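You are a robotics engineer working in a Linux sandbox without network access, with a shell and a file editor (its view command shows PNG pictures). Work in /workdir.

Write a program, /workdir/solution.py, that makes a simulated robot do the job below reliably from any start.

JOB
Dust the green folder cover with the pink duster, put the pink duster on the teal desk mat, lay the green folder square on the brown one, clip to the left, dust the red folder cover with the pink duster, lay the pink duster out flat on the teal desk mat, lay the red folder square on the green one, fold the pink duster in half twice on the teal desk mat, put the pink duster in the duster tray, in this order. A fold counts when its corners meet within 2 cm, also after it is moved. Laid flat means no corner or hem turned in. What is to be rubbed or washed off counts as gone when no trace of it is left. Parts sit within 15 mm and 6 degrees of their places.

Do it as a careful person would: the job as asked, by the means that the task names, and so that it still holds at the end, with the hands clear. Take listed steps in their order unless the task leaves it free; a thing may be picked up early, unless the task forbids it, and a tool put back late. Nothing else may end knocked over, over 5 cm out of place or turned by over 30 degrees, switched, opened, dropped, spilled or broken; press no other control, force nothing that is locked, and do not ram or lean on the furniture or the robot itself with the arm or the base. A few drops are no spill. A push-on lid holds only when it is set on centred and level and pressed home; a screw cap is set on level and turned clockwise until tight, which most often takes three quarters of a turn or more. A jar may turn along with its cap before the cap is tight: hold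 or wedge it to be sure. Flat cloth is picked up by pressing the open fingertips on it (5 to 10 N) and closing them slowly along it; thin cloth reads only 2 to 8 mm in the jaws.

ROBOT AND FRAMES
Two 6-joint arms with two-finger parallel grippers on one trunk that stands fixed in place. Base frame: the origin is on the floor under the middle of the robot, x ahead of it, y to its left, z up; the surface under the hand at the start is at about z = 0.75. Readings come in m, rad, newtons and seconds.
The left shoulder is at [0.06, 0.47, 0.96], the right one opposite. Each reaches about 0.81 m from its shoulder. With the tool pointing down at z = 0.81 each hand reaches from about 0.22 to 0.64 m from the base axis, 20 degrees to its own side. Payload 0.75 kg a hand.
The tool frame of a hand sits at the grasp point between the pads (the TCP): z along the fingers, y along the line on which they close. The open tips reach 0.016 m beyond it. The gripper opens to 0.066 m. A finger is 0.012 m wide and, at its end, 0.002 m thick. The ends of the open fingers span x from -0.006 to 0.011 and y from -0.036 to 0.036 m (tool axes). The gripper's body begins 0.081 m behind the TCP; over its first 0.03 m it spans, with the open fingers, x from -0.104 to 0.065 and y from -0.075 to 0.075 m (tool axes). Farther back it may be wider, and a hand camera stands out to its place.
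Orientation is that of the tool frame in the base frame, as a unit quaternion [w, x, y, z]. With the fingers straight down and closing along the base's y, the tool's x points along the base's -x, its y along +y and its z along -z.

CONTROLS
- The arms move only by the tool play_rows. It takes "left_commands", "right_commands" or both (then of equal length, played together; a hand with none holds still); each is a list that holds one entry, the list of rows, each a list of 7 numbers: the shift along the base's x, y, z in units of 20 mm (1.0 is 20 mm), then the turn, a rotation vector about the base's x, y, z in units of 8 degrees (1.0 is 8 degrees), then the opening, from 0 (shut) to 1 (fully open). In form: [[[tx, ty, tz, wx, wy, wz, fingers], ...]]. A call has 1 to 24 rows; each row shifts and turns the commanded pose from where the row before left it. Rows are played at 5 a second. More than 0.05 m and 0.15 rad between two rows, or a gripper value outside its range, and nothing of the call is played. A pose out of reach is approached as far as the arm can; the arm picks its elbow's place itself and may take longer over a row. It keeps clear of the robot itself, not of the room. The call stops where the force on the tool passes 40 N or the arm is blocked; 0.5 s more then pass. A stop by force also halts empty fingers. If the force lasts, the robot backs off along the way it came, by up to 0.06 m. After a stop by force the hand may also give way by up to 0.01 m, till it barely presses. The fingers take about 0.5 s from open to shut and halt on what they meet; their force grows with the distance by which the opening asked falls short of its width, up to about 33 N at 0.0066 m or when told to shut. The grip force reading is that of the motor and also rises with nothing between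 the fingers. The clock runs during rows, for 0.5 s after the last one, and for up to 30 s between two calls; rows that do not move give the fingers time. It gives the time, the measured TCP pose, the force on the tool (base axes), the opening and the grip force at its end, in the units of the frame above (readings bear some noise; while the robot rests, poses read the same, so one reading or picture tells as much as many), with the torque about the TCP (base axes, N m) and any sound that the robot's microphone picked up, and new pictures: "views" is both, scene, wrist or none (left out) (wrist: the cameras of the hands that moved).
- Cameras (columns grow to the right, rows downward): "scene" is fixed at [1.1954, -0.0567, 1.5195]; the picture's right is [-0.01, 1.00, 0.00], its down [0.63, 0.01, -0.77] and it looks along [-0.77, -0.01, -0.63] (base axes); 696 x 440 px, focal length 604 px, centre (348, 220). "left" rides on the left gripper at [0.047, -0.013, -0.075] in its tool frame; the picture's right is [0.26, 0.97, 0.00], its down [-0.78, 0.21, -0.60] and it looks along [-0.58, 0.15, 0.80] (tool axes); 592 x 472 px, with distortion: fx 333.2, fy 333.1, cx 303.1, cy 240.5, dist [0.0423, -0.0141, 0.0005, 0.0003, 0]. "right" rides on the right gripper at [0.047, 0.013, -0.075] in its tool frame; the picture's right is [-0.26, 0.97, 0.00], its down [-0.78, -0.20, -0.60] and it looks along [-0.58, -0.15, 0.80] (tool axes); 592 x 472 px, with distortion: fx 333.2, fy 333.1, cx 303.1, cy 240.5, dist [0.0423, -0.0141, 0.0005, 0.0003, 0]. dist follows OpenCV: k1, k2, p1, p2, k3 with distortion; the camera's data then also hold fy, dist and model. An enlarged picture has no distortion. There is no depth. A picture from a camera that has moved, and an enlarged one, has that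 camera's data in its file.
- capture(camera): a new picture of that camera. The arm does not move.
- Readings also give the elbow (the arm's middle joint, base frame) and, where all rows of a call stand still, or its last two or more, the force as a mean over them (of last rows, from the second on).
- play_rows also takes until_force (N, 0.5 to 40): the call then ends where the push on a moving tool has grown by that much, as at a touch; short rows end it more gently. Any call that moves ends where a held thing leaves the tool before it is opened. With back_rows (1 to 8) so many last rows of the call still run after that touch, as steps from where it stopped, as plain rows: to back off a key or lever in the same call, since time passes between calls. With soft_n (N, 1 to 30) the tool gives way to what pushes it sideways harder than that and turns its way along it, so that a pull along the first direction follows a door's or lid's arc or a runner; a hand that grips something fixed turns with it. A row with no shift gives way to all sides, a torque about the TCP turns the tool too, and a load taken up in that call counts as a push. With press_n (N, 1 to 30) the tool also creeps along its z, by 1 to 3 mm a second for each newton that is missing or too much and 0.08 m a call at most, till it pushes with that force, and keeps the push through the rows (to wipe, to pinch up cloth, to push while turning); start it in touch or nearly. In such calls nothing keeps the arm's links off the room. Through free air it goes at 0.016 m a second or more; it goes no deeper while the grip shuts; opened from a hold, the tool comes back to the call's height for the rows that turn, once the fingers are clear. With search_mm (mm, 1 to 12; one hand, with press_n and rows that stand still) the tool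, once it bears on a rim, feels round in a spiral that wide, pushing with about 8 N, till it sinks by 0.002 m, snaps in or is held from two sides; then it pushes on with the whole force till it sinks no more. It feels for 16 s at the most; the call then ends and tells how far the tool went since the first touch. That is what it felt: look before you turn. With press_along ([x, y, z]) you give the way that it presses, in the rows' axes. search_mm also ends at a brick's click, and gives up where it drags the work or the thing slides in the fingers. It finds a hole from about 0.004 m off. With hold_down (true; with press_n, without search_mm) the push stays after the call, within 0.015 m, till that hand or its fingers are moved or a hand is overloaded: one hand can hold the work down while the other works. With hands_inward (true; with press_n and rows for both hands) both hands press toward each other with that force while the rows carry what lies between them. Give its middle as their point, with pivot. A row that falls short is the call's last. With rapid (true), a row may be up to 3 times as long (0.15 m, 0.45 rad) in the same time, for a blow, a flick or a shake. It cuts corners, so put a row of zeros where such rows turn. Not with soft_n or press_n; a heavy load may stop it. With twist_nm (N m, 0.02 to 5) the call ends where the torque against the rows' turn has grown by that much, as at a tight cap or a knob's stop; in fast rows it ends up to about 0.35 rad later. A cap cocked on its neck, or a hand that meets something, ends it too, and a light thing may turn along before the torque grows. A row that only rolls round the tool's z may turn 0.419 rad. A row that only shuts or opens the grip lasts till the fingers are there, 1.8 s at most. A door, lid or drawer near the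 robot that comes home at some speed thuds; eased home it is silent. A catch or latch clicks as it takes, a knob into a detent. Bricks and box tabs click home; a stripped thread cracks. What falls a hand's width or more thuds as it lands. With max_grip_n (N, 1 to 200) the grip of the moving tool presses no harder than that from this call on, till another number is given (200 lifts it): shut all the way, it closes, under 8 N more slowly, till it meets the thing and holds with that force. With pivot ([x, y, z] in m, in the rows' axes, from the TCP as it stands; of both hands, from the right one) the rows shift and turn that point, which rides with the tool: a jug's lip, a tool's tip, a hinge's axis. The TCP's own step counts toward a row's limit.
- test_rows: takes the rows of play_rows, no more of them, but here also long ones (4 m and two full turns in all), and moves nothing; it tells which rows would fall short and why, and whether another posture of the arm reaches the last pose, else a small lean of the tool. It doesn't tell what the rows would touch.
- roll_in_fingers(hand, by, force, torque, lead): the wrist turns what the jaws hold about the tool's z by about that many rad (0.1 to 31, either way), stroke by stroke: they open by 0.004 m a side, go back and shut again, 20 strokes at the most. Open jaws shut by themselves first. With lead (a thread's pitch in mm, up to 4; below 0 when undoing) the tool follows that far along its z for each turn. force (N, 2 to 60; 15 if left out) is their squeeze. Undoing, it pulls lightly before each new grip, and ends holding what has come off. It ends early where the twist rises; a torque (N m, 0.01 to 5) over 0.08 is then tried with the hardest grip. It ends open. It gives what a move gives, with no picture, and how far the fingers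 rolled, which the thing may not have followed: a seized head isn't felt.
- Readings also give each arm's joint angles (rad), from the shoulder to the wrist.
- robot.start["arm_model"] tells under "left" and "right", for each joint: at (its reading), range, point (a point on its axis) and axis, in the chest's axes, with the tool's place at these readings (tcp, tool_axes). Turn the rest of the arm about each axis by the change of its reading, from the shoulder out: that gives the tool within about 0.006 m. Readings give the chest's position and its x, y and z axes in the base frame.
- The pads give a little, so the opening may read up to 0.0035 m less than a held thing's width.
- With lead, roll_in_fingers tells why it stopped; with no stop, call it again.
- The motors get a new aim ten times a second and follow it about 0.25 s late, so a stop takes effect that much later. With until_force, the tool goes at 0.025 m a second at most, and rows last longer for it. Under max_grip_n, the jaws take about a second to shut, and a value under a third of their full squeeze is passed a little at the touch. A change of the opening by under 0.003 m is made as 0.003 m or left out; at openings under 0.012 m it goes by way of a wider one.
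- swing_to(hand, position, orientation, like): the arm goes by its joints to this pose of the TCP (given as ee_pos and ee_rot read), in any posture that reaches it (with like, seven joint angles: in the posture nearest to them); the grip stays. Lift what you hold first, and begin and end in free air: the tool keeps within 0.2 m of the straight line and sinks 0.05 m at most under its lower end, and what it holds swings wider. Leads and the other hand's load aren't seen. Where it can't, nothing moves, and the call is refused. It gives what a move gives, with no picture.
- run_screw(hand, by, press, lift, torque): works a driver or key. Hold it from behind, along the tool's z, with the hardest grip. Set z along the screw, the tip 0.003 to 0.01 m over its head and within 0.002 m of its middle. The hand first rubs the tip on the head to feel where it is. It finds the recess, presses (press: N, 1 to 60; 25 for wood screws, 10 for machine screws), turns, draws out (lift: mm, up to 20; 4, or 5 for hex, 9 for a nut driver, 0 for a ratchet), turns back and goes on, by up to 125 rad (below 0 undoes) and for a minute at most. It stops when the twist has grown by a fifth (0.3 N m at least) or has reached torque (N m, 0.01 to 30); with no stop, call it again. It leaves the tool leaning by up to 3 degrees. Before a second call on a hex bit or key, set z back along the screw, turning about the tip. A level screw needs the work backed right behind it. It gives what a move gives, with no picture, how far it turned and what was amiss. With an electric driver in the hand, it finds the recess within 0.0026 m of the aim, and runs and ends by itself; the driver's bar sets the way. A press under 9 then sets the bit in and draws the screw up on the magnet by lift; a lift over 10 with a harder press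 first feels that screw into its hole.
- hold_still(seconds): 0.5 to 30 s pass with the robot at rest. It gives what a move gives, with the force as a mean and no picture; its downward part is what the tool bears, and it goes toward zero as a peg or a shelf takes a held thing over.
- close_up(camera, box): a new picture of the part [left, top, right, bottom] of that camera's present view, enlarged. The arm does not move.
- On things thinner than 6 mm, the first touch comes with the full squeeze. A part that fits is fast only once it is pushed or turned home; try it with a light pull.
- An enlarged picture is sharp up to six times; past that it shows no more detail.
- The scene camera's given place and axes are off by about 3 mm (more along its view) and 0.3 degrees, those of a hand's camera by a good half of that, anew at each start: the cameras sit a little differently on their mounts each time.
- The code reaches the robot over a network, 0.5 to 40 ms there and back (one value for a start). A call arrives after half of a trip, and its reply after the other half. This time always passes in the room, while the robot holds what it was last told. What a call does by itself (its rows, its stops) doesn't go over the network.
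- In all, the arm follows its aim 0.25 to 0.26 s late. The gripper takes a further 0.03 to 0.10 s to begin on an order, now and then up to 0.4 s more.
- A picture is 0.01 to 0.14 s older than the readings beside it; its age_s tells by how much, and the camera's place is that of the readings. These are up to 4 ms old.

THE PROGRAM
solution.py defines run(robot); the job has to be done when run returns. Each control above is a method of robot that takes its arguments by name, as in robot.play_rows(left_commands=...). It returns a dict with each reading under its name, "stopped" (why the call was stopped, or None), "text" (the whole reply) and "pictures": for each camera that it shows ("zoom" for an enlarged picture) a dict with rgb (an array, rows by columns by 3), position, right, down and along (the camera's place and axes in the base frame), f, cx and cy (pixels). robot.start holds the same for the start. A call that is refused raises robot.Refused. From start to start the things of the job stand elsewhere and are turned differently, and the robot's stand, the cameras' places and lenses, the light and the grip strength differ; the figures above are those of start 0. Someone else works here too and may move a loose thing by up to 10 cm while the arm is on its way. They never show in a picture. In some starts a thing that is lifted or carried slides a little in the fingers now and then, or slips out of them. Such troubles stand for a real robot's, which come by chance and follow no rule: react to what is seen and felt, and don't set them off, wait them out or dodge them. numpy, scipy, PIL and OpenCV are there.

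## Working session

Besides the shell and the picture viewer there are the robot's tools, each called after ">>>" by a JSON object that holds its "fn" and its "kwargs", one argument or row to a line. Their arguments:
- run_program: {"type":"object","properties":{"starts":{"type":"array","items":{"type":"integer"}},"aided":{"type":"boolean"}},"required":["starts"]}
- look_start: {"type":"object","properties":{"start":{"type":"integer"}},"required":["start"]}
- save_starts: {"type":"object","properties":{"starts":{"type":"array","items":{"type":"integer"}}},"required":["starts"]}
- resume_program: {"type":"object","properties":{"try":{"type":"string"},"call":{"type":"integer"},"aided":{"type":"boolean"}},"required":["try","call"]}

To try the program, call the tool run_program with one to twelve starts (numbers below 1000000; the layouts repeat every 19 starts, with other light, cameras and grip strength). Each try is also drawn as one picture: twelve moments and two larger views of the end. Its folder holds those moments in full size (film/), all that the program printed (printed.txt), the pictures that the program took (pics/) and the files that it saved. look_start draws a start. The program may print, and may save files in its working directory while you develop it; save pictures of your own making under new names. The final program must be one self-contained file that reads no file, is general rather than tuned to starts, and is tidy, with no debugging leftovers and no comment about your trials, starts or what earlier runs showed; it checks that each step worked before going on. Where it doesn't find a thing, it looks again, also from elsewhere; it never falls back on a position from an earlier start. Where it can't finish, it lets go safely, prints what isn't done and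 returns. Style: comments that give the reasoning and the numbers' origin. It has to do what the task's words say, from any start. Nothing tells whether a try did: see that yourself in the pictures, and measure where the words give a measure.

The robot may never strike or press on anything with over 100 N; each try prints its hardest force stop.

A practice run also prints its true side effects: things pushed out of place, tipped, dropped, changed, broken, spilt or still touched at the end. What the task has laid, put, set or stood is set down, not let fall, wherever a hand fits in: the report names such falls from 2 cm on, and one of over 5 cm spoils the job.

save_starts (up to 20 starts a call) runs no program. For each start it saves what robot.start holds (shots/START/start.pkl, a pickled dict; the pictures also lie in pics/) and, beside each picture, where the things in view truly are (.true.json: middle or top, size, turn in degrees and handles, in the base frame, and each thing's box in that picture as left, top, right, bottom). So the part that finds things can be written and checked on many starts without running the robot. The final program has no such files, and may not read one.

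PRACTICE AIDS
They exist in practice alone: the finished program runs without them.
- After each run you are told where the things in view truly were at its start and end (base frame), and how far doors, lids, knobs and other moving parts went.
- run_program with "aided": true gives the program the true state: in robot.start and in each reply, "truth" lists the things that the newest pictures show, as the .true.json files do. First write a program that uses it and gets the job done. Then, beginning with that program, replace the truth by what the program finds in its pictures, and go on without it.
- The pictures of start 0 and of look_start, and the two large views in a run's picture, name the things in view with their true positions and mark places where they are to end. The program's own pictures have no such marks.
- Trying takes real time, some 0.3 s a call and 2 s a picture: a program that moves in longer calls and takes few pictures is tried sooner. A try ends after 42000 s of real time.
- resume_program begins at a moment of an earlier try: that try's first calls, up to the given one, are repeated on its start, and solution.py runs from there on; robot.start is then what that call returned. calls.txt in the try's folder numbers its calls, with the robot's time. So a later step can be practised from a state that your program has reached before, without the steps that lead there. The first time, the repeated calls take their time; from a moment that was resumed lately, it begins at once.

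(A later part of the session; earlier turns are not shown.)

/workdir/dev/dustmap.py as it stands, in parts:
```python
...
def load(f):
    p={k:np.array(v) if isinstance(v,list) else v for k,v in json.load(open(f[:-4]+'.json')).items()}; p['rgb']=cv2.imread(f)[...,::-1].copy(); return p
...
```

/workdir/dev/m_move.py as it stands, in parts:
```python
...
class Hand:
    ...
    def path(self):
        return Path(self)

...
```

View /workdir/tmp/a.png

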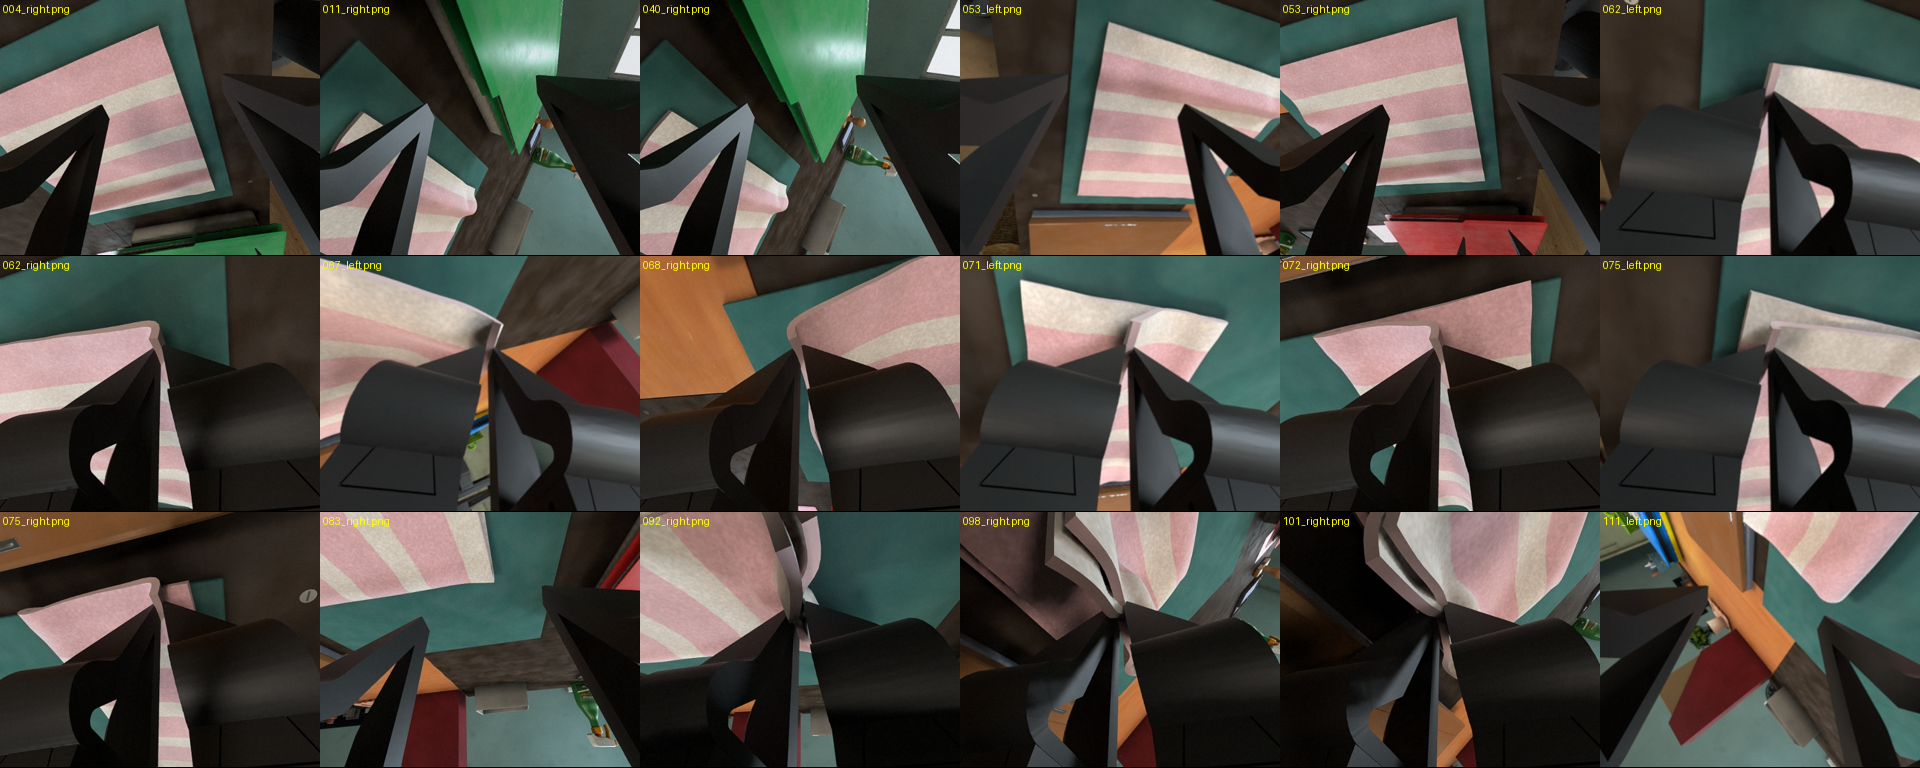

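```bash
cd /workdir; python - <<'E'
from PIL import Image, ImageDraw
import glob,os
fs=[f'/workdir/runs/012_start13/pics/{n}_zoom.png' for n in '069 073 080 091 096 106'.split()]
W=Image.new('RGB',(3*620,2*392))
for i,f in enumerate(fs):
    im=Image.open(f).convert('RGB'); im.thumbnail((620,392)); ImageDraw.Draw(im).text((3,3),os.path.basename(f),fill=(255,255,0)); W.paste(im,(i%3*620,i//3*392))
W.save('tmp/a.png')
E
cat runs/012_start13/pics/069_zoom.json | head -c 600; grep -h "^## \(flipped\|over\)" runs/012_start{3,6,9,13}/trace.txt
```

```text
{"position": [1.0129, -0.4711, 1.6211], "right": [0.5055, 0.8628, 0.0], "down": [0.6458, -0.3784, -0.6632], "along": [-0.5722, 0.3353, -0.7485], "f": 777.8, "cx": 259.5, "cy": 97.2, "age_s": 0.04}## flipped [[515 24 832] [525 -265 842] [308 -281 761] [294 14 761]] 0.87 0.842
## over [[348 20 797] [360 -270 812] [308 -281 761] [294 14 761]] 0.58 0.812
## over [[323 -239 814] [317 -255 767] [308 -265 759] [318 -226 810]] 0.27 0.84
## flipped [[525 -23 828] [537 -315 840] [313 -322 760] [310 -26 759]] 0.86 0.84
## over [[360 -24 796] [370 -318 807] [313 -322 760] [310 -26 759]] 0.57 0.807
## over [[295 -222 814] [305 -251 765] [306 -249 759] [303 -201 829]] 0.28 0.829
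## flipped [[516 -15 833] [521 -303 847] [314 -327 760] [293 -34 759]] 0.86 0.847
## over [[351 -19 796] [351 -307 810] [314 -327 761] [293 -34 759]] 0.57 0.813
## flipped [[632 23 828] [639 -266 845] [416 -282 761] [403 15 759]] 0.88 0.845
## over [[464 23 806] [470 -275 805] [416 -282 761] [403 15 759]] 0.59 0.807
## over [[424 -263 817] [417 -275 766] [415 -281 759] [421 -252 814]] 0.27 0.828
```

View /workdir/tmp/a.png

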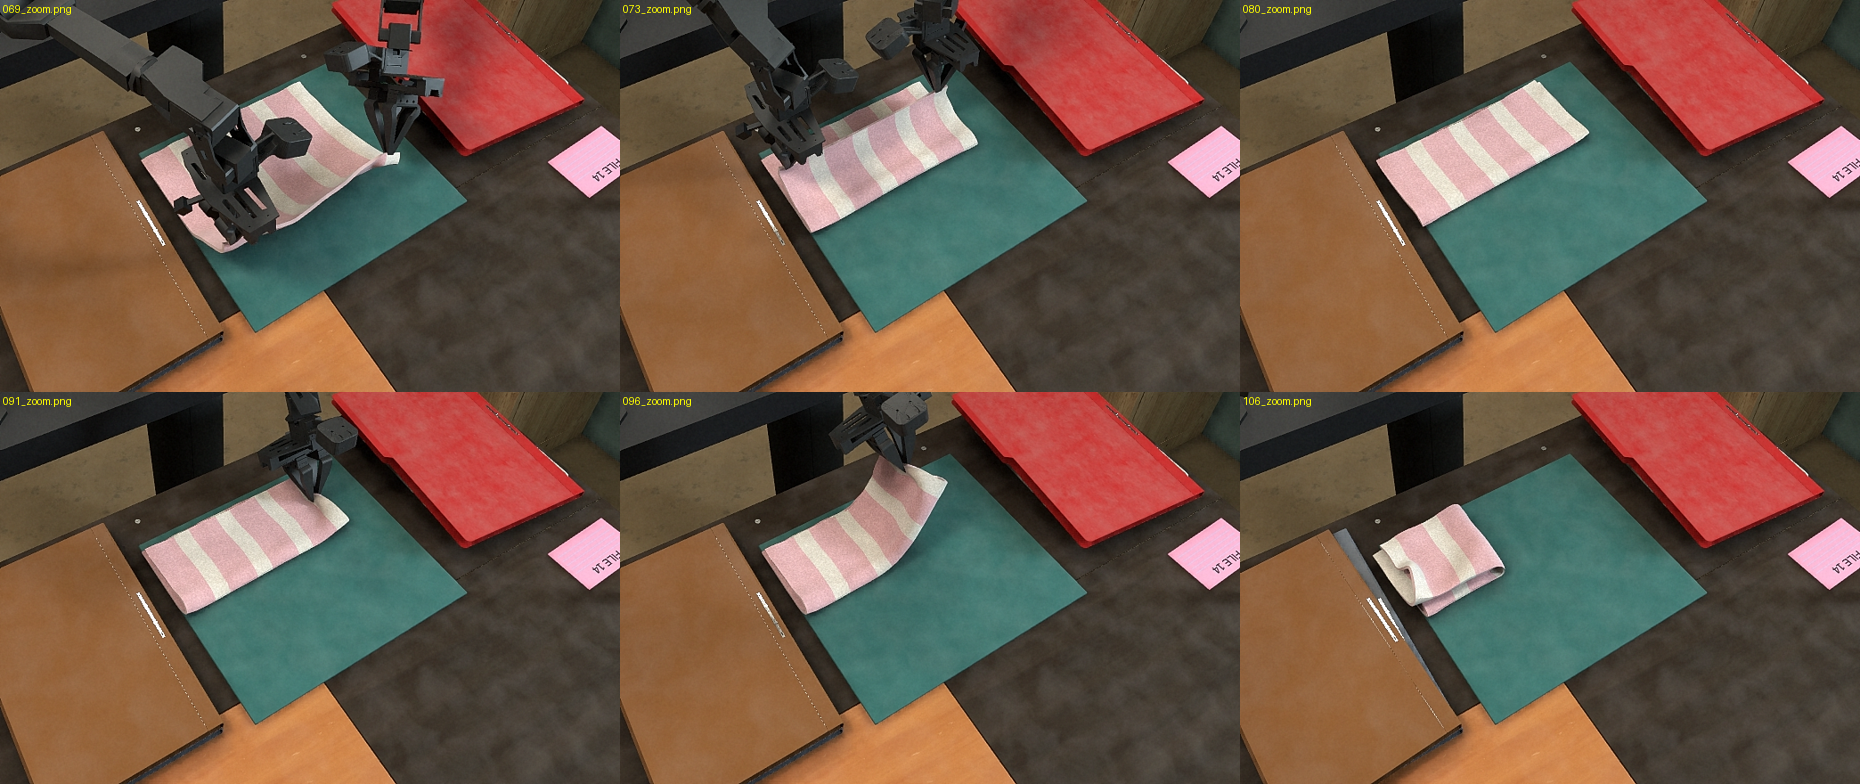

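```bash
cd /workdir
for s in 8 11; do echo == $s; awk '/###  dust \(.red/{f=1} /Traceback/{if(f)exit} f' runs/012_start$s/trace.txt | grep "^wipe" | cut -c1-150 | tail -4; done; grep -h "left the tool" runs/012_start*/trace.txt | awk '{print $1,$3,$(NF-20),$(NF-19),$(NF-18)}' | sort | uniq -c | sort -rn | head -0; grep -h "left the tool" runs/012_start*/trace.txt | grep -o "^[a-z_]*:[0-9]*" | sort | uniq -c; awk '/###  dust \(.green/{f=1} /###  stack/{f=0} f' runs/012_start8/trace.txt | grep "^wipe.* l \|wiped green" | tail -8 | cut -c1-110; python - <<'E'
import json
for s in range(19):
    j=json.load(open(f'/workdir/shots/{s}/pics/000_scene.json')); t={x['name']:x for x in json.load(open(f'/workdir/shots/{s}/pics/000_scene.true.json'))['things'] if 'centre' in x}
    print(s,[round(x,2) for x in j['position']],round(j['f']),'mat',t['teal desk mat']['centre'][:2],t['teal desk mat']['yaw']+90,'green',t['green folder']['centre'][:2],t['green folder']['yaw']+90)
E
```

```text
== 8
wipe:701 t=111.9 l [515 294 825] e=[-8 -2 1] ln=2 F=[-11 4 2] w=2.6 g=22 
wipe:701 t=111.9 r [406 116 887] e=[-7 2 -7] ln=33 F=[-10 -14 0] w=2.6 g=33 
wipe:703 t=113.0 l [537 290 816] e=[-5 -11 21] ln=1 F=[-14 3 22] w=0.0 g=6 
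wipe:703 t=113.0 r [422 125 859] e=[-7 4 -7] ln=33 F=[-11 -16 0] w=2.6 g=33 
== 11
wipe:703 t=102.5 l [555 303 817] e=[-5 -12 17] ln=1 F=[-14 2 19] w=2.4 g=26 
wipe:703 t=102.5 r [440 142 865] e=[-6 6 -4] ln=34 F=[-4 -5 2] w=1.5 g=28 
wipe:706 t=107.9 l [607 314 816] e=[-9 -13 17] ln=4 F=[-12 2 15] w=2.4 g=26 
wipe:706 t=107.9 r [492 159 859] e=[-4 5 -10] ln=53 F=[-11 -13 2] w=1.2 g=28 
      1 pick_folde:759
      4 pinch:615
     10 pinch:621
wipe:706 t=51.3 l [574 301 817] e=[-8 -6 10] ln=1 F=[-15 3 8] w=2.3 g=33 
## wiped green [440, 226, 806] 4.0 0
wipe:706 t=56.4 l [301 146 817] e=[4 7 10] ln=0 F=[-4 10 10] w=2.3 g=33 
## wiped green [440, 226, 806] 4.0 0
wipe:706 t=58.6 l [584 149 817] e=[-7 -11 10] ln=8 F=[-16 9 8] w=2.6 g=33 
## wiped green [507, 228, 806] 16.0 0
wipe:708 t=59.9 l [587 161 885] e=[-5 1 -22] ln=10 F=[-2 0 -5] w=2.3 g=33 
wipe:709 t=61.8 l [434 23 1079] e=[-1 -2 -8] ln=25 F=[-8 10 -7] w=2.3 g=33 
0 [1.2, -0.06, 1.52] 604 mat [0.499, -0.087] 0.0 green [0.444, 0.249] -2.0
1 [1.19, -0.88, 1.61] 604 mat [0.489, -0.088] -1.0 green [0.444, 0.271] 4.0
2 [0.85, -0.76, 1.41] 503 mat [0.48, -0.085] 0.0 green [0.463, 0.272] 1.0
3 [1.04, -0.06, 1.65] 575 mat [0.441, -0.138] 2.0 green [0.436, 0.216] 5.0
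4 [1.08, -0.3, 1.53] 565 mat [0.43, -0.185] 0.0 green [0.386, 0.151] -2.0
5 [0.92, -0.3, 1.69] 541 mat [0.47, -0.14] 1.0 green [0.399, 0.188] 0.0
6 [1.17, -0.03, 1.46] 604 mat [0.458, -0.195] 1.0 green [0.411, 0.171] -1.0
7 [1.19, -0.35, 1.41] 569 mat [0.48, -0.085] 0.0 green [0.458, 0.252] 1.0
8 [1.03, -0.53, 1.49] 537 mat [0.497, -0.086] 0.0 green [0.439, 0.227] 4.0
9 [1.18, -0.12, 1.47] 604 mat [0.449, -0.194] 2.0 green [0.451, 0.164] 5.0
10 [0.75, -0.85, 1.43] 485 mat [0.444, -0.243] 2.0 green [0.385, 0.102] 1.0
11 [1.14, -0.35, 2.01] 604 mat [0.48, -0.085] 0.0 green [0.504, 0.257] 0.0
12 [0.94, -0.66, 1.46] 484 mat [0.484, -0.095] -2.0 green [0.481, 0.257] 2.0
13 [1.01, -0.47, 1.62] 488 mat [0.556, -0.089] 2.0 green [0.499, 0.256] 0.0
14 [1.46, 0.12, 1.59] 604 mat [0.43, -0.185] 0.0 green [0.402, 0.167] 0.0
15 [1.05, -0.28, 1.63] 596 mat [0.48, -0.135] 0.0 green [0.439, 0.226] 2.0
16 [0.98, -0.76, 1.89] 604 mat [0.479, -0.087] 1.0 green [0.424, 0.273] 1.0
17 [0.93, -0.62, 1.53] 490 mat [0.502, -0.092] -1.0 green [0.491, 0.262] 0.0
18 [1.45, 0.53, 1.57] 604 mat [0.511, -0.087] 1.0 green [0.459, 0.271] 3.0
```

```bash
cd /workdir; for s in 13 6 3; do echo == $s; awk '/###  into_tray/{f=1} f' runs/012_start$s/trace.txt | grep "^pinch\|# cal\|## find\|## tray" | cut -c1-135 | head -11; done;  echo; awk '/###  second/{f=1} /###  into/{f=0} f' runs/012_start13/trace.txt | grep -v "^#.*\(off\|look\|down\)\|^park" | cut -c1-110
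```

```text
== 13
## find pale [511, 293, 785] -4.3 0.16
## tray [0.499, 0.269, 0.767] -2.0
pinch:606 t=123.3 l [476 -143 875] e=[-2 3 0] ln=56 F=[2 -1 3] w=65.5 g=0 
# cal left 33 [-1, 0, -2] [-1.5  0.7 -0.9]
pinch:610 t=124.5 l [478 -140 812] e=[1 6 -3] ln=56 F=[-3 8 4] w=50.2 g=0 
pinch:611 t=125.7 l [477 -144 785] e=[0 8 -6] ln=56 F=[-4 11 6] w=50.2 g=0 
pinch:612 t=127.0 l [476 -153 780] e=[-1 0 6] ln=61 F=[0 -1 5] w=50.0 g=0 
pinch:615 t=128.8 l [477 -155 774] e=[0 0 0] ln=63 F=[1 0 -1] w=12.3 g=4 stopped in row 7 (left hand): the force on the tool passed its
== 6
## find pale [448, -230, 785] -1.7 0.15
## find pale [447, -232, 785] -3.0 0.15
## find pale [448, -230, 785] -1.7 0.15
## tray [0.412, 0.164, 0.767] -5.0
pinch:606 t=211.7 l [362 -119 864] e=[-1 3 -8] ln=29 F=[-6 14 0] w=66.1 g=0 
# cal left 56 [0, -9, 2] [ 0.7 -0.4 -0.4]
pinch:610 t=212.9 l [361 -121 810] e=[-2 2 -2] ln=23 F=[0 0 3] w=41.9 g=0 
pinch:611 t=214.0 l [360 -124 786] e=[-4 1 -1] ln=24 F=[1 -2 3] w=41.9 g=0 
pinch:612 t=215.1 l [362 -123 765] e=[-5 1 -1] ln=25 F=[1 0 4] w=42.1 g=0 
pinch:615 t=217.9 l [372 -141 765] e=[4 4 -1] ln=26 F=[-5 12 9] w=9.5 g=26 
pinch:621 t=219.2 l [369 -142 783] e=[-2 11 -27] ln=26 F=[4 -8 -4] w=9.2 g=25 
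== 3
## find pale [433, 222, 785] 3.0 0.64
## tray [0.437, 0.225, 0.767] 3.0
pinch:606 t=164.5 l [382 -129 865] e=[5 -2 -8] ln=28 F=[-5 10 1] w=66.0 g=0 
# cal left 41 [0, 0, 1] [-0.2 -0.2  0. ]
pinch:610 t=165.8 l [381 -130 812] e=[3 -3 -1] ln=28 F=[1 -3 3] w=50.4 g=0 
pinch:611 t=166.9 l [371 -122 767] e=[-4 2 -18] ln=28 F=[7 -16 -2] w=50.4 g=0 
pinch:612 t=167.8 l [378 -129 777] e=[-4 0 -6] ln=30 F=[-6 11 3] w=50.4 g=0 
pinch:615 t=170.6 l [391 -142 768] e=[9 0 -16] ln=31 F=[-4 10 8] w=9.9 g=25 
pinch:621 t=172.0 l [393 -148 789] e=[2 6 -24] ln=32 F=[-3 5 -4] w=9.3 g=24 

###  second_fold ()
pinch:606 t=99.6 r [466 9 864] e=[-1 2 -3] ln=26 F=[-8 -12 1] w=65.9 g=0 
# cal right 45 [-1, 5, 1] [1.6 0.1 0.6]
pinch:610 t=100.9 r [467 10 808] e=[0 3 2] ln=26 F=[1 2 3] w=34.2 g=0 
pinch:611 t=102.0 r [467 1 773] e=[0 -2 -4] ln=26 F=[-9 -15 2] w=34.2 g=0 
pinch:612 t=103.0 r [468 7 762] e=[1 -2 -1] ln=27 F=[-6 -9 5] w=34.6 g=0 
pinch:615 t=105.8 r [470 6 762] e=[2 14 -1] ln=28 F=[9 13 7] w=6.7 g=12 
## shut [[415 11 785] [417 -275 765] [415 -281 759] [412 14 775]] 0.51 0.785
pinch:621 t=107.7 r [464 -8 779] e=[-7 -2 -28] ln=26 F=[-1 -1 -6] w=4.2 g=23 
## lifted [[408 -7 799] [417 -275 766] [415 -281 759] [407 0 790]] 0.49 0.799
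second_fol:878 t=109.1 r [468 -54 868] e=[-2 4 -19] ln=29 F=[8 10 -2] w=4.2 g=22 
## dragged [[413 -68 889] [417 -275 766] [415 -281 759] [410 -63 879]] 0.41 0.889
second_fol:882 t=111.8 r [479 -228 813] e=[0 7 -1] ln=49 F=[1 2 4] w=4.2 g=23 
## over [[424 -263 817] [417 -275 766] [415 -281 759] [421 -252 814]] 0.27 0.828
second_fol:886 t=113.2 r [480 -255 791] e=[0 9 -1] ln=47 F=[1 2 3] w=4.2 g=23 
second_fol:887 t=114.2 r [477 -257 778] e=[-3 9 -1] ln=46 F=[-2 0 7] w=4.2 g=23 
## placed [[421 -291 785] [417 -276 764] [415 -281 758] [419 -282 783]] 0.26 0.795
let_go:635 t=116.4 r [473 -280 855] e=[-8 6 -13] ln=45 F=[-2 0 -5] w=40.1 g=0 
## fold2 [[418 -296 765] [416 -276 763] [415 -280 757] [415 -282 776]] 0.28 0.797
```

```bash
cd /workdir && wc -l dev/*.py && cat dev/build2.sh
```

```text
    43 dev/base0.py
    39 dev/cal1.py
     5 dev/cov.py
    11 dev/dustmap.py
    34 dev/fake.py
    11 dev/fitk.py
    24 dev/kin.py
    20 dev/lib.py
    23 dev/m_dbg.py
   422 dev/m_job.py
    76 dev/m_kin.py
   170 dev/m_move.py
   228 dev/m_see.py
    14 dev/rel.py
    14 dev/rel2.py
    14 dev/sheet.py
    32 dev/t1.py
    28 dev/t2.py
    18 dev/t3.py
   129 dev/t4.py
   117 dev/t5.py
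    97 dev/t6.py
   112 dev/t7.py
    78 dev/t8.py
    69 dev/t9.py
    60 dev/t_base.py
    13 dev/tv1.py
    70 dev/x1.py
  1971 total
#!/bin/sh
cd /workdir; cat dev/m_kin.py dev/m_move.py dev/m_see.py dev/m_dbg.py dev/m_job.py dev/$1.py > solution.py; python -m py_compile solution.py
```

```bash
cd /workdir && cat dev/m_kin.py dev/m_move.py
```

```text
import copy
import re

import numpy as np
import cv2
from scipy import ndimage, optimize
from scipy.spatial.transform import Rotation

LEFT, RIGHT = "left", "right"
X, Y, Z = np.eye(3)
TIP = 0.016             # the fingertips lie this far beyond the TCP
JAW = 0.066             # full opening

# Link lengths and joint ranges as given in robot.start["arm_model"].
SHOULDER = {LEFT: np.array([0.06, 0.47, 0.96]), RIGHT: np.array([0.06, -0.47, 0.96])}
UPPER_ARM, FOREARM, HAND = 0.3059, 0.3000, 0.1997
UPPER_ARM_AT_ZERO = 1.3747          # elevation of the upper arm when its joint reads zero
JOINT_LOW = np.array([-3.05, -1.81, 0.035, -3.05, -1.83, -3.05])
JOINT_HIGH = np.array([3.05, 1.22, 3.10, 3.05, 2.19, 3.05])
LINK_TO_TOOL = np.array([[0.0, 0, 1], [0, 1, 0], [-1, 0, 0]])
WRIST_REACH = 0.590                 # short of the stretched arm (0.606), where it cannot be steered
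DOWN = np.diag([-1.0, 1.0, -1.0])   # fingers down, closing along y


def vec(*values):
    return np.array(values, float)


def unit(v):
    return np.asarray(v, float) / np.linalg.norm(v)


def turn(axis, angle):
    return Rotation.from_rotvec(np.asarray(axis, float) * angle).as_matrix()


def turn_between(a, b):
    """Rotation vector, in base axes, that takes orientation a to b."""
    return Rotation.from_matrix(b @ a.T).as_rotvec()


def spare_reach(to_wrist):
    """How much farther from the shoulder the wrist could go before the arm is stretched or the
    upper arm comes down to its stop; near there it sinks by 1 rad for each 0.14 m."""
    distance = np.linalg.norm(to_wrist, axis=-1)
    elevation = np.arcsin(to_wrist[..., 2] / distance) + np.arccos(np.minimum(distance / (UPPER_ARM + FOREARM), 1))
    return np.minimum(WRIST_REACH - distance, 0.14 * (elevation - 0.20))


def forward(side, q):
    """TCP, tool axes and Jacobian for joint angles in the right arm's sense."""
    yaw = turn(Z, q[0])
    upper = yaw @ turn(Y, q[1] - UPPER_ARM_AT_ZERO)
    fore = yaw @ turn(Y, q[1] + q[2] - np.pi / 2)
    link = fore @ turn(X, q[3]) @ turn(Y, q[4])
    shoulder = SHOULDER[side]
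    elbow = shoulder + UPPER_ARM * upper[:, 0]
    wrist = elbow + FOREARM * fore[:, 0]
    tcp = wrist + HAND * link[:, 0]
    axes = [Z, yaw[:, 1], yaw[:, 1], fore[:, 0], link[:, 1], link[:, 0]]
    points = [shoulder, shoulder, elbow, wrist, wrist, wrist]
    jacobian = np.array([np.r_[np.cross(a, tcp - p), a] for a, p in zip(axes, points)]).T
    return tcp, link @ turn(X, q[5]) @ LINK_TO_TOOL, jacobian


def inverse(side, tcp, rot):
    """Joint angles with the elbow up and the wrist bent downward."""
    to_wrist = tcp - HAND * rot[:, 2] - SHOULDER[side]
    length = min(np.linalg.norm(to_wrist), UPPER_ARM + FOREARM - 1e-6)
    slope = np.arctan2(to_wrist[2], np.hypot(*to_wrist[:2]))
    upper = slope + np.arccos((UPPER_ARM**2 + length**2 - FOREARM**2) / (2 * UPPER_ARM * length))
    fore = slope - np.arccos((FOREARM**2 + length**2 - UPPER_ARM**2) / (2 * FOREARM * length))
    yaw = np.arctan2(to_wrist[1], to_wrist[0])
    wrist = (turn(Z, yaw) @ turn(Y, -fore)).T @ rot @ LINK_TO_TOOL.T
    pitch = UPPER_ARM_AT_ZERO - upper
    return np.r_[yaw, pitch, np.pi / 2 - pitch - fore, Rotation.from_matrix(wrist).as_euler("XYX")]


# ----------------------------------------------------------------------------- moving

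ROW_SHIFT, ROW_TURN = 0.020, np.radians(8)      # units of a row
MAX_SHIFT, MAX_TURN = 0.045, 0.14               # per row, just under the robot's limits
ROWS_PER_CALL = 24
EMPTY = 0.0015                                  # shut jaws read 0 when empty, 2.4 mm or more on cloth


class Failed(Exception):
    """A step did not come out as it should."""


class Slipped(Failed):
    pass


class Blocked(Failed):
    pass


def pointing(yaw=0.0, lean=0.0, toward=0.0):
    """Fingers down, closing along y turned by yaw, the tips leaning toward an azimuth (degrees)."""
    azimuth = np.radians(toward)
    axis = vec(np.sin(azimuth), -np.cos(azimuth), 0)
    return turn(axis, np.radians(lean)) @ turn(Z, np.radians(yaw)) @ DOWN


class Path:
    """Poses of the point between the fingertips, one for each row."""

    def __init__(self, hand):
        self.hand, self.side = hand, hand.side
        self.tip, self.rot, self.grip = hand.aim, hand.aim_rot, hand.grip
        self.poses = []

    def to(self, tip=None, rot=None, grip=None, step=MAX_SHIFT, rows=1):
        tip = self.tip if tip is None else np.array(tip, float)
        rot = self.hand.within_reach(tip, self.rot if rot is None else rot)
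        grip = self.grip if grip is None else grip
        shift, rotation = tip - self.tip, turn_between(self.rot, rot)
        rows = int(np.ceil(max(rows, np.linalg.norm(shift) / step, np.linalg.norm(rotation) / 0.11) - 1e-6))
        for share in np.arange(1, rows + 1) / rows:
            place = self.tip + share * shift
            self.poses.append((place, self.hand.within_reach(place, turn(rotation, share) @ self.rot),
                               self.grip + share * (grip - self.grip)))
        self.tip, self.rot, self.grip = tip, rot, grip
        return self

    def by(self, shift, **how):
        return self.to(self.tip + shift, **how)


class Hand:
    """One arm: where it is, and its aim, which the soft joints follow only roughly.
    Both are true poses, that is the readings corrected by the hand's tilt and shift."""

    def __init__(self, robot, side):
        self.robot, self.side = robot, side
        self.tilt, self.shift = np.eye(3), np.zeros(3)
        self.calibrated = self.holding = False
        self.read(robot.start)
        self.aim, self.aim_rot, self.grip = self.tip, self.rot, min(self.width, JAW)

    def read(self, reply):
        w, x, y, z = reply[self.side + "_ee_rot"]
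        self.rot = self.tilt @ Rotation.from_quat([x, y, z, w]).as_matrix()
        self.tip = reply[self.side + "_ee_pos"] + self.shift + TIP * self.rot[:, 2]
        self.picture = reply.get("pictures", {}).get(self.side)
        self.force = np.array(reply.get(self.side + "_mean force") or reply[self.side + "_force"])
        self.width = reply[self.side + "_gripper_width"]

    @property
    def tcp(self):
        return self.tip - TIP * self.rot[:, 2]

    def view(self):
        """What the hand's camera sees now."""
        if self.picture is None:
            self.picture = self.robot.capture(camera=self.side)["pictures"][self.side]
        return View(self.picture).corrected(self.tilt, self.tcp - self.shift, self.shift)

    def correct(self, rotation, shift):
        """Take note that the hand truly stands turned about its TCP and shifted by this much more."""
        self.tip = self.tip + shift + TIP * (rotation @ self.rot - self.rot)[:, 2]
        self.aim = self.aim + shift + TIP * (rotation @ self.aim_rot - self.aim_rot)[:, 2]
        self.rot, self.aim_rot = rotation @ self.rot, rotation @ self.aim_rot
        self.tilt, self.shift = rotation @ self.tilt, self.shift + shift

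    def within_reach(self, tip, rot, axis=None, margin=0.0):
        """The orientation, leant outward (about axis, if given) no more than reaching the tip needs."""
        to_tip = tip - self.shift - SHOULDER[self.side]
        best = np.cross(rot[:, 2], to_tip)
        axis = unit(best) if axis is None else unit(axis) * np.sign(axis @ best)
        leant = Rotation.from_rotvec(np.outer(np.radians(np.arange(0, 75, 0.5)), axis)).as_matrix() @ rot
        spare = spare_reach(to_tip - TIP * leant[:, :, 2] - HAND * leant[:, :, 2] @ self.tilt)
        good = np.flatnonzero(spare >= margin)
        return leant[good[0] if len(good) else spare.argmax()]

    def path(self):
        return Path(self)

    def rows(self, poses):
        rows, tcp, rot = [], self.aim - TIP * self.aim_rot[:, 2], self.aim_rot
        for tip, next_rot, grip in poses:
            shift, rotation = tip - TIP * next_rot[:, 2] - tcp, turn_between(rot, next_rot)
            shift *= min(1, 0.0499 / max(np.linalg.norm(shift), 1e-9))
            rotation *= min(1, 0.149 / max(np.linalg.norm(rotation), 1e-9))
            rows.append([*(shift / ROW_SHIFT).tolist(), *(rotation @ self.tilt / ROW_TURN).tolist(), float(np.clip(grip / JAW, 0, 1))])
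            tcp, rot = tcp + shift, turn(rotation, 1) @ rot
        return rows, tcp + TIP * rot[:, 2], rot

    def to(self, tip=None, rot=None, grip=None, step=MAX_SHIFT, rows=1, **options):
        return play(self.path().to(tip, rot, grip, step, rows), **options)

    def by(self, shift, **how):
        return self.to(self.aim + shift, **how)


def play(*paths, **options):
    """Follow the paths of one or both hands together. Goes on past a row that falls short of reach and
    past a shift of the load in the jaws; raises Slipped at a lost load and Blocked at any other stop."""
    length = max(len(path.poses) for path in paths)
    for path in paths:
        path.poses += [(path.tip, path.rot, path.grip)] * (length - len(path.poses))
    done = 0
    while done < length:
        plans = [path.hand.rows(path.poses[done:done + ROWS_PER_CALL]) for path in paths]
        commands = {path.side + "_commands": [plan[0]] for path, plan in zip(paths, plans)}
        reply = paths[0].hand.robot.play_rows(**commands, **options)
        stop = reply["stopped"]
        last = re.search(r"row (\d+)", stop or reply["text"]) if stop or "out of reach" in reply["text"] else None
        played = max(1, int(last[1])) if last else len(plans[0][0])
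        for path, (rows, end, end_rot) in zip(paths, plans):
            hand = path.hand
            hand.read(reply)
            hand.grip = rows[min(played, len(rows)) - 1][6] * JAW
            hand.aim, hand.aim_rot = (hand.tip, hand.rot) if stop or last else (end, end_rot)
            trace(hand, reply, options)
        done += played
        if any(path.hand.holding and path.hand.width < EMPTY for path in paths):
            raise Slipped("what was held slipped out of the fingers")
        if stop and "left the tool" not in stop:
            raise Blocked(stop)


def in_step(*moves, step=MAX_SHIFT, rows=1):
    """Extend several paths, each given as (path, tip, rot), so that they arrive together."""
    for path, tip, rot in moves:
        rot = path.hand.within_reach(tip, path.rot if rot is None else rot)
        rows = max(rows, np.linalg.norm(tip - path.tip) / step, np.linalg.norm(turn_between(path.rot, rot)) / 0.11)
    for path, tip, rot in moves:
        path.to(tip, rot, rows=rows)


def steer(*goals, step=0.012, **options):
    """Move hands to goals, each (hand, tip, rot), aiming beyond them by as much as they now lag."""
    moves = [(hand.path(), tip + np.clip(hand.aim - hand.tip, -0.025, 0.025), hand.aim_rot @ hand.rot.T @ rot)
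             for hand, tip, rot in goals]
    in_step(*moves, step=step)
    play(*[path for path, _, _ in moves], **options)


def travel(ends, offsets, step=0.025):
    """Move hands together along the same offsets from their ends, each (hand, tip, rot)."""
    paths = [hand.path() for hand, _, _ in ends]
    for offset in offsets:
        in_step(*[(path, tip + offset, rot) for path, (_, tip, rot) in zip(paths, ends)], step=step)
    play(*paths)
```

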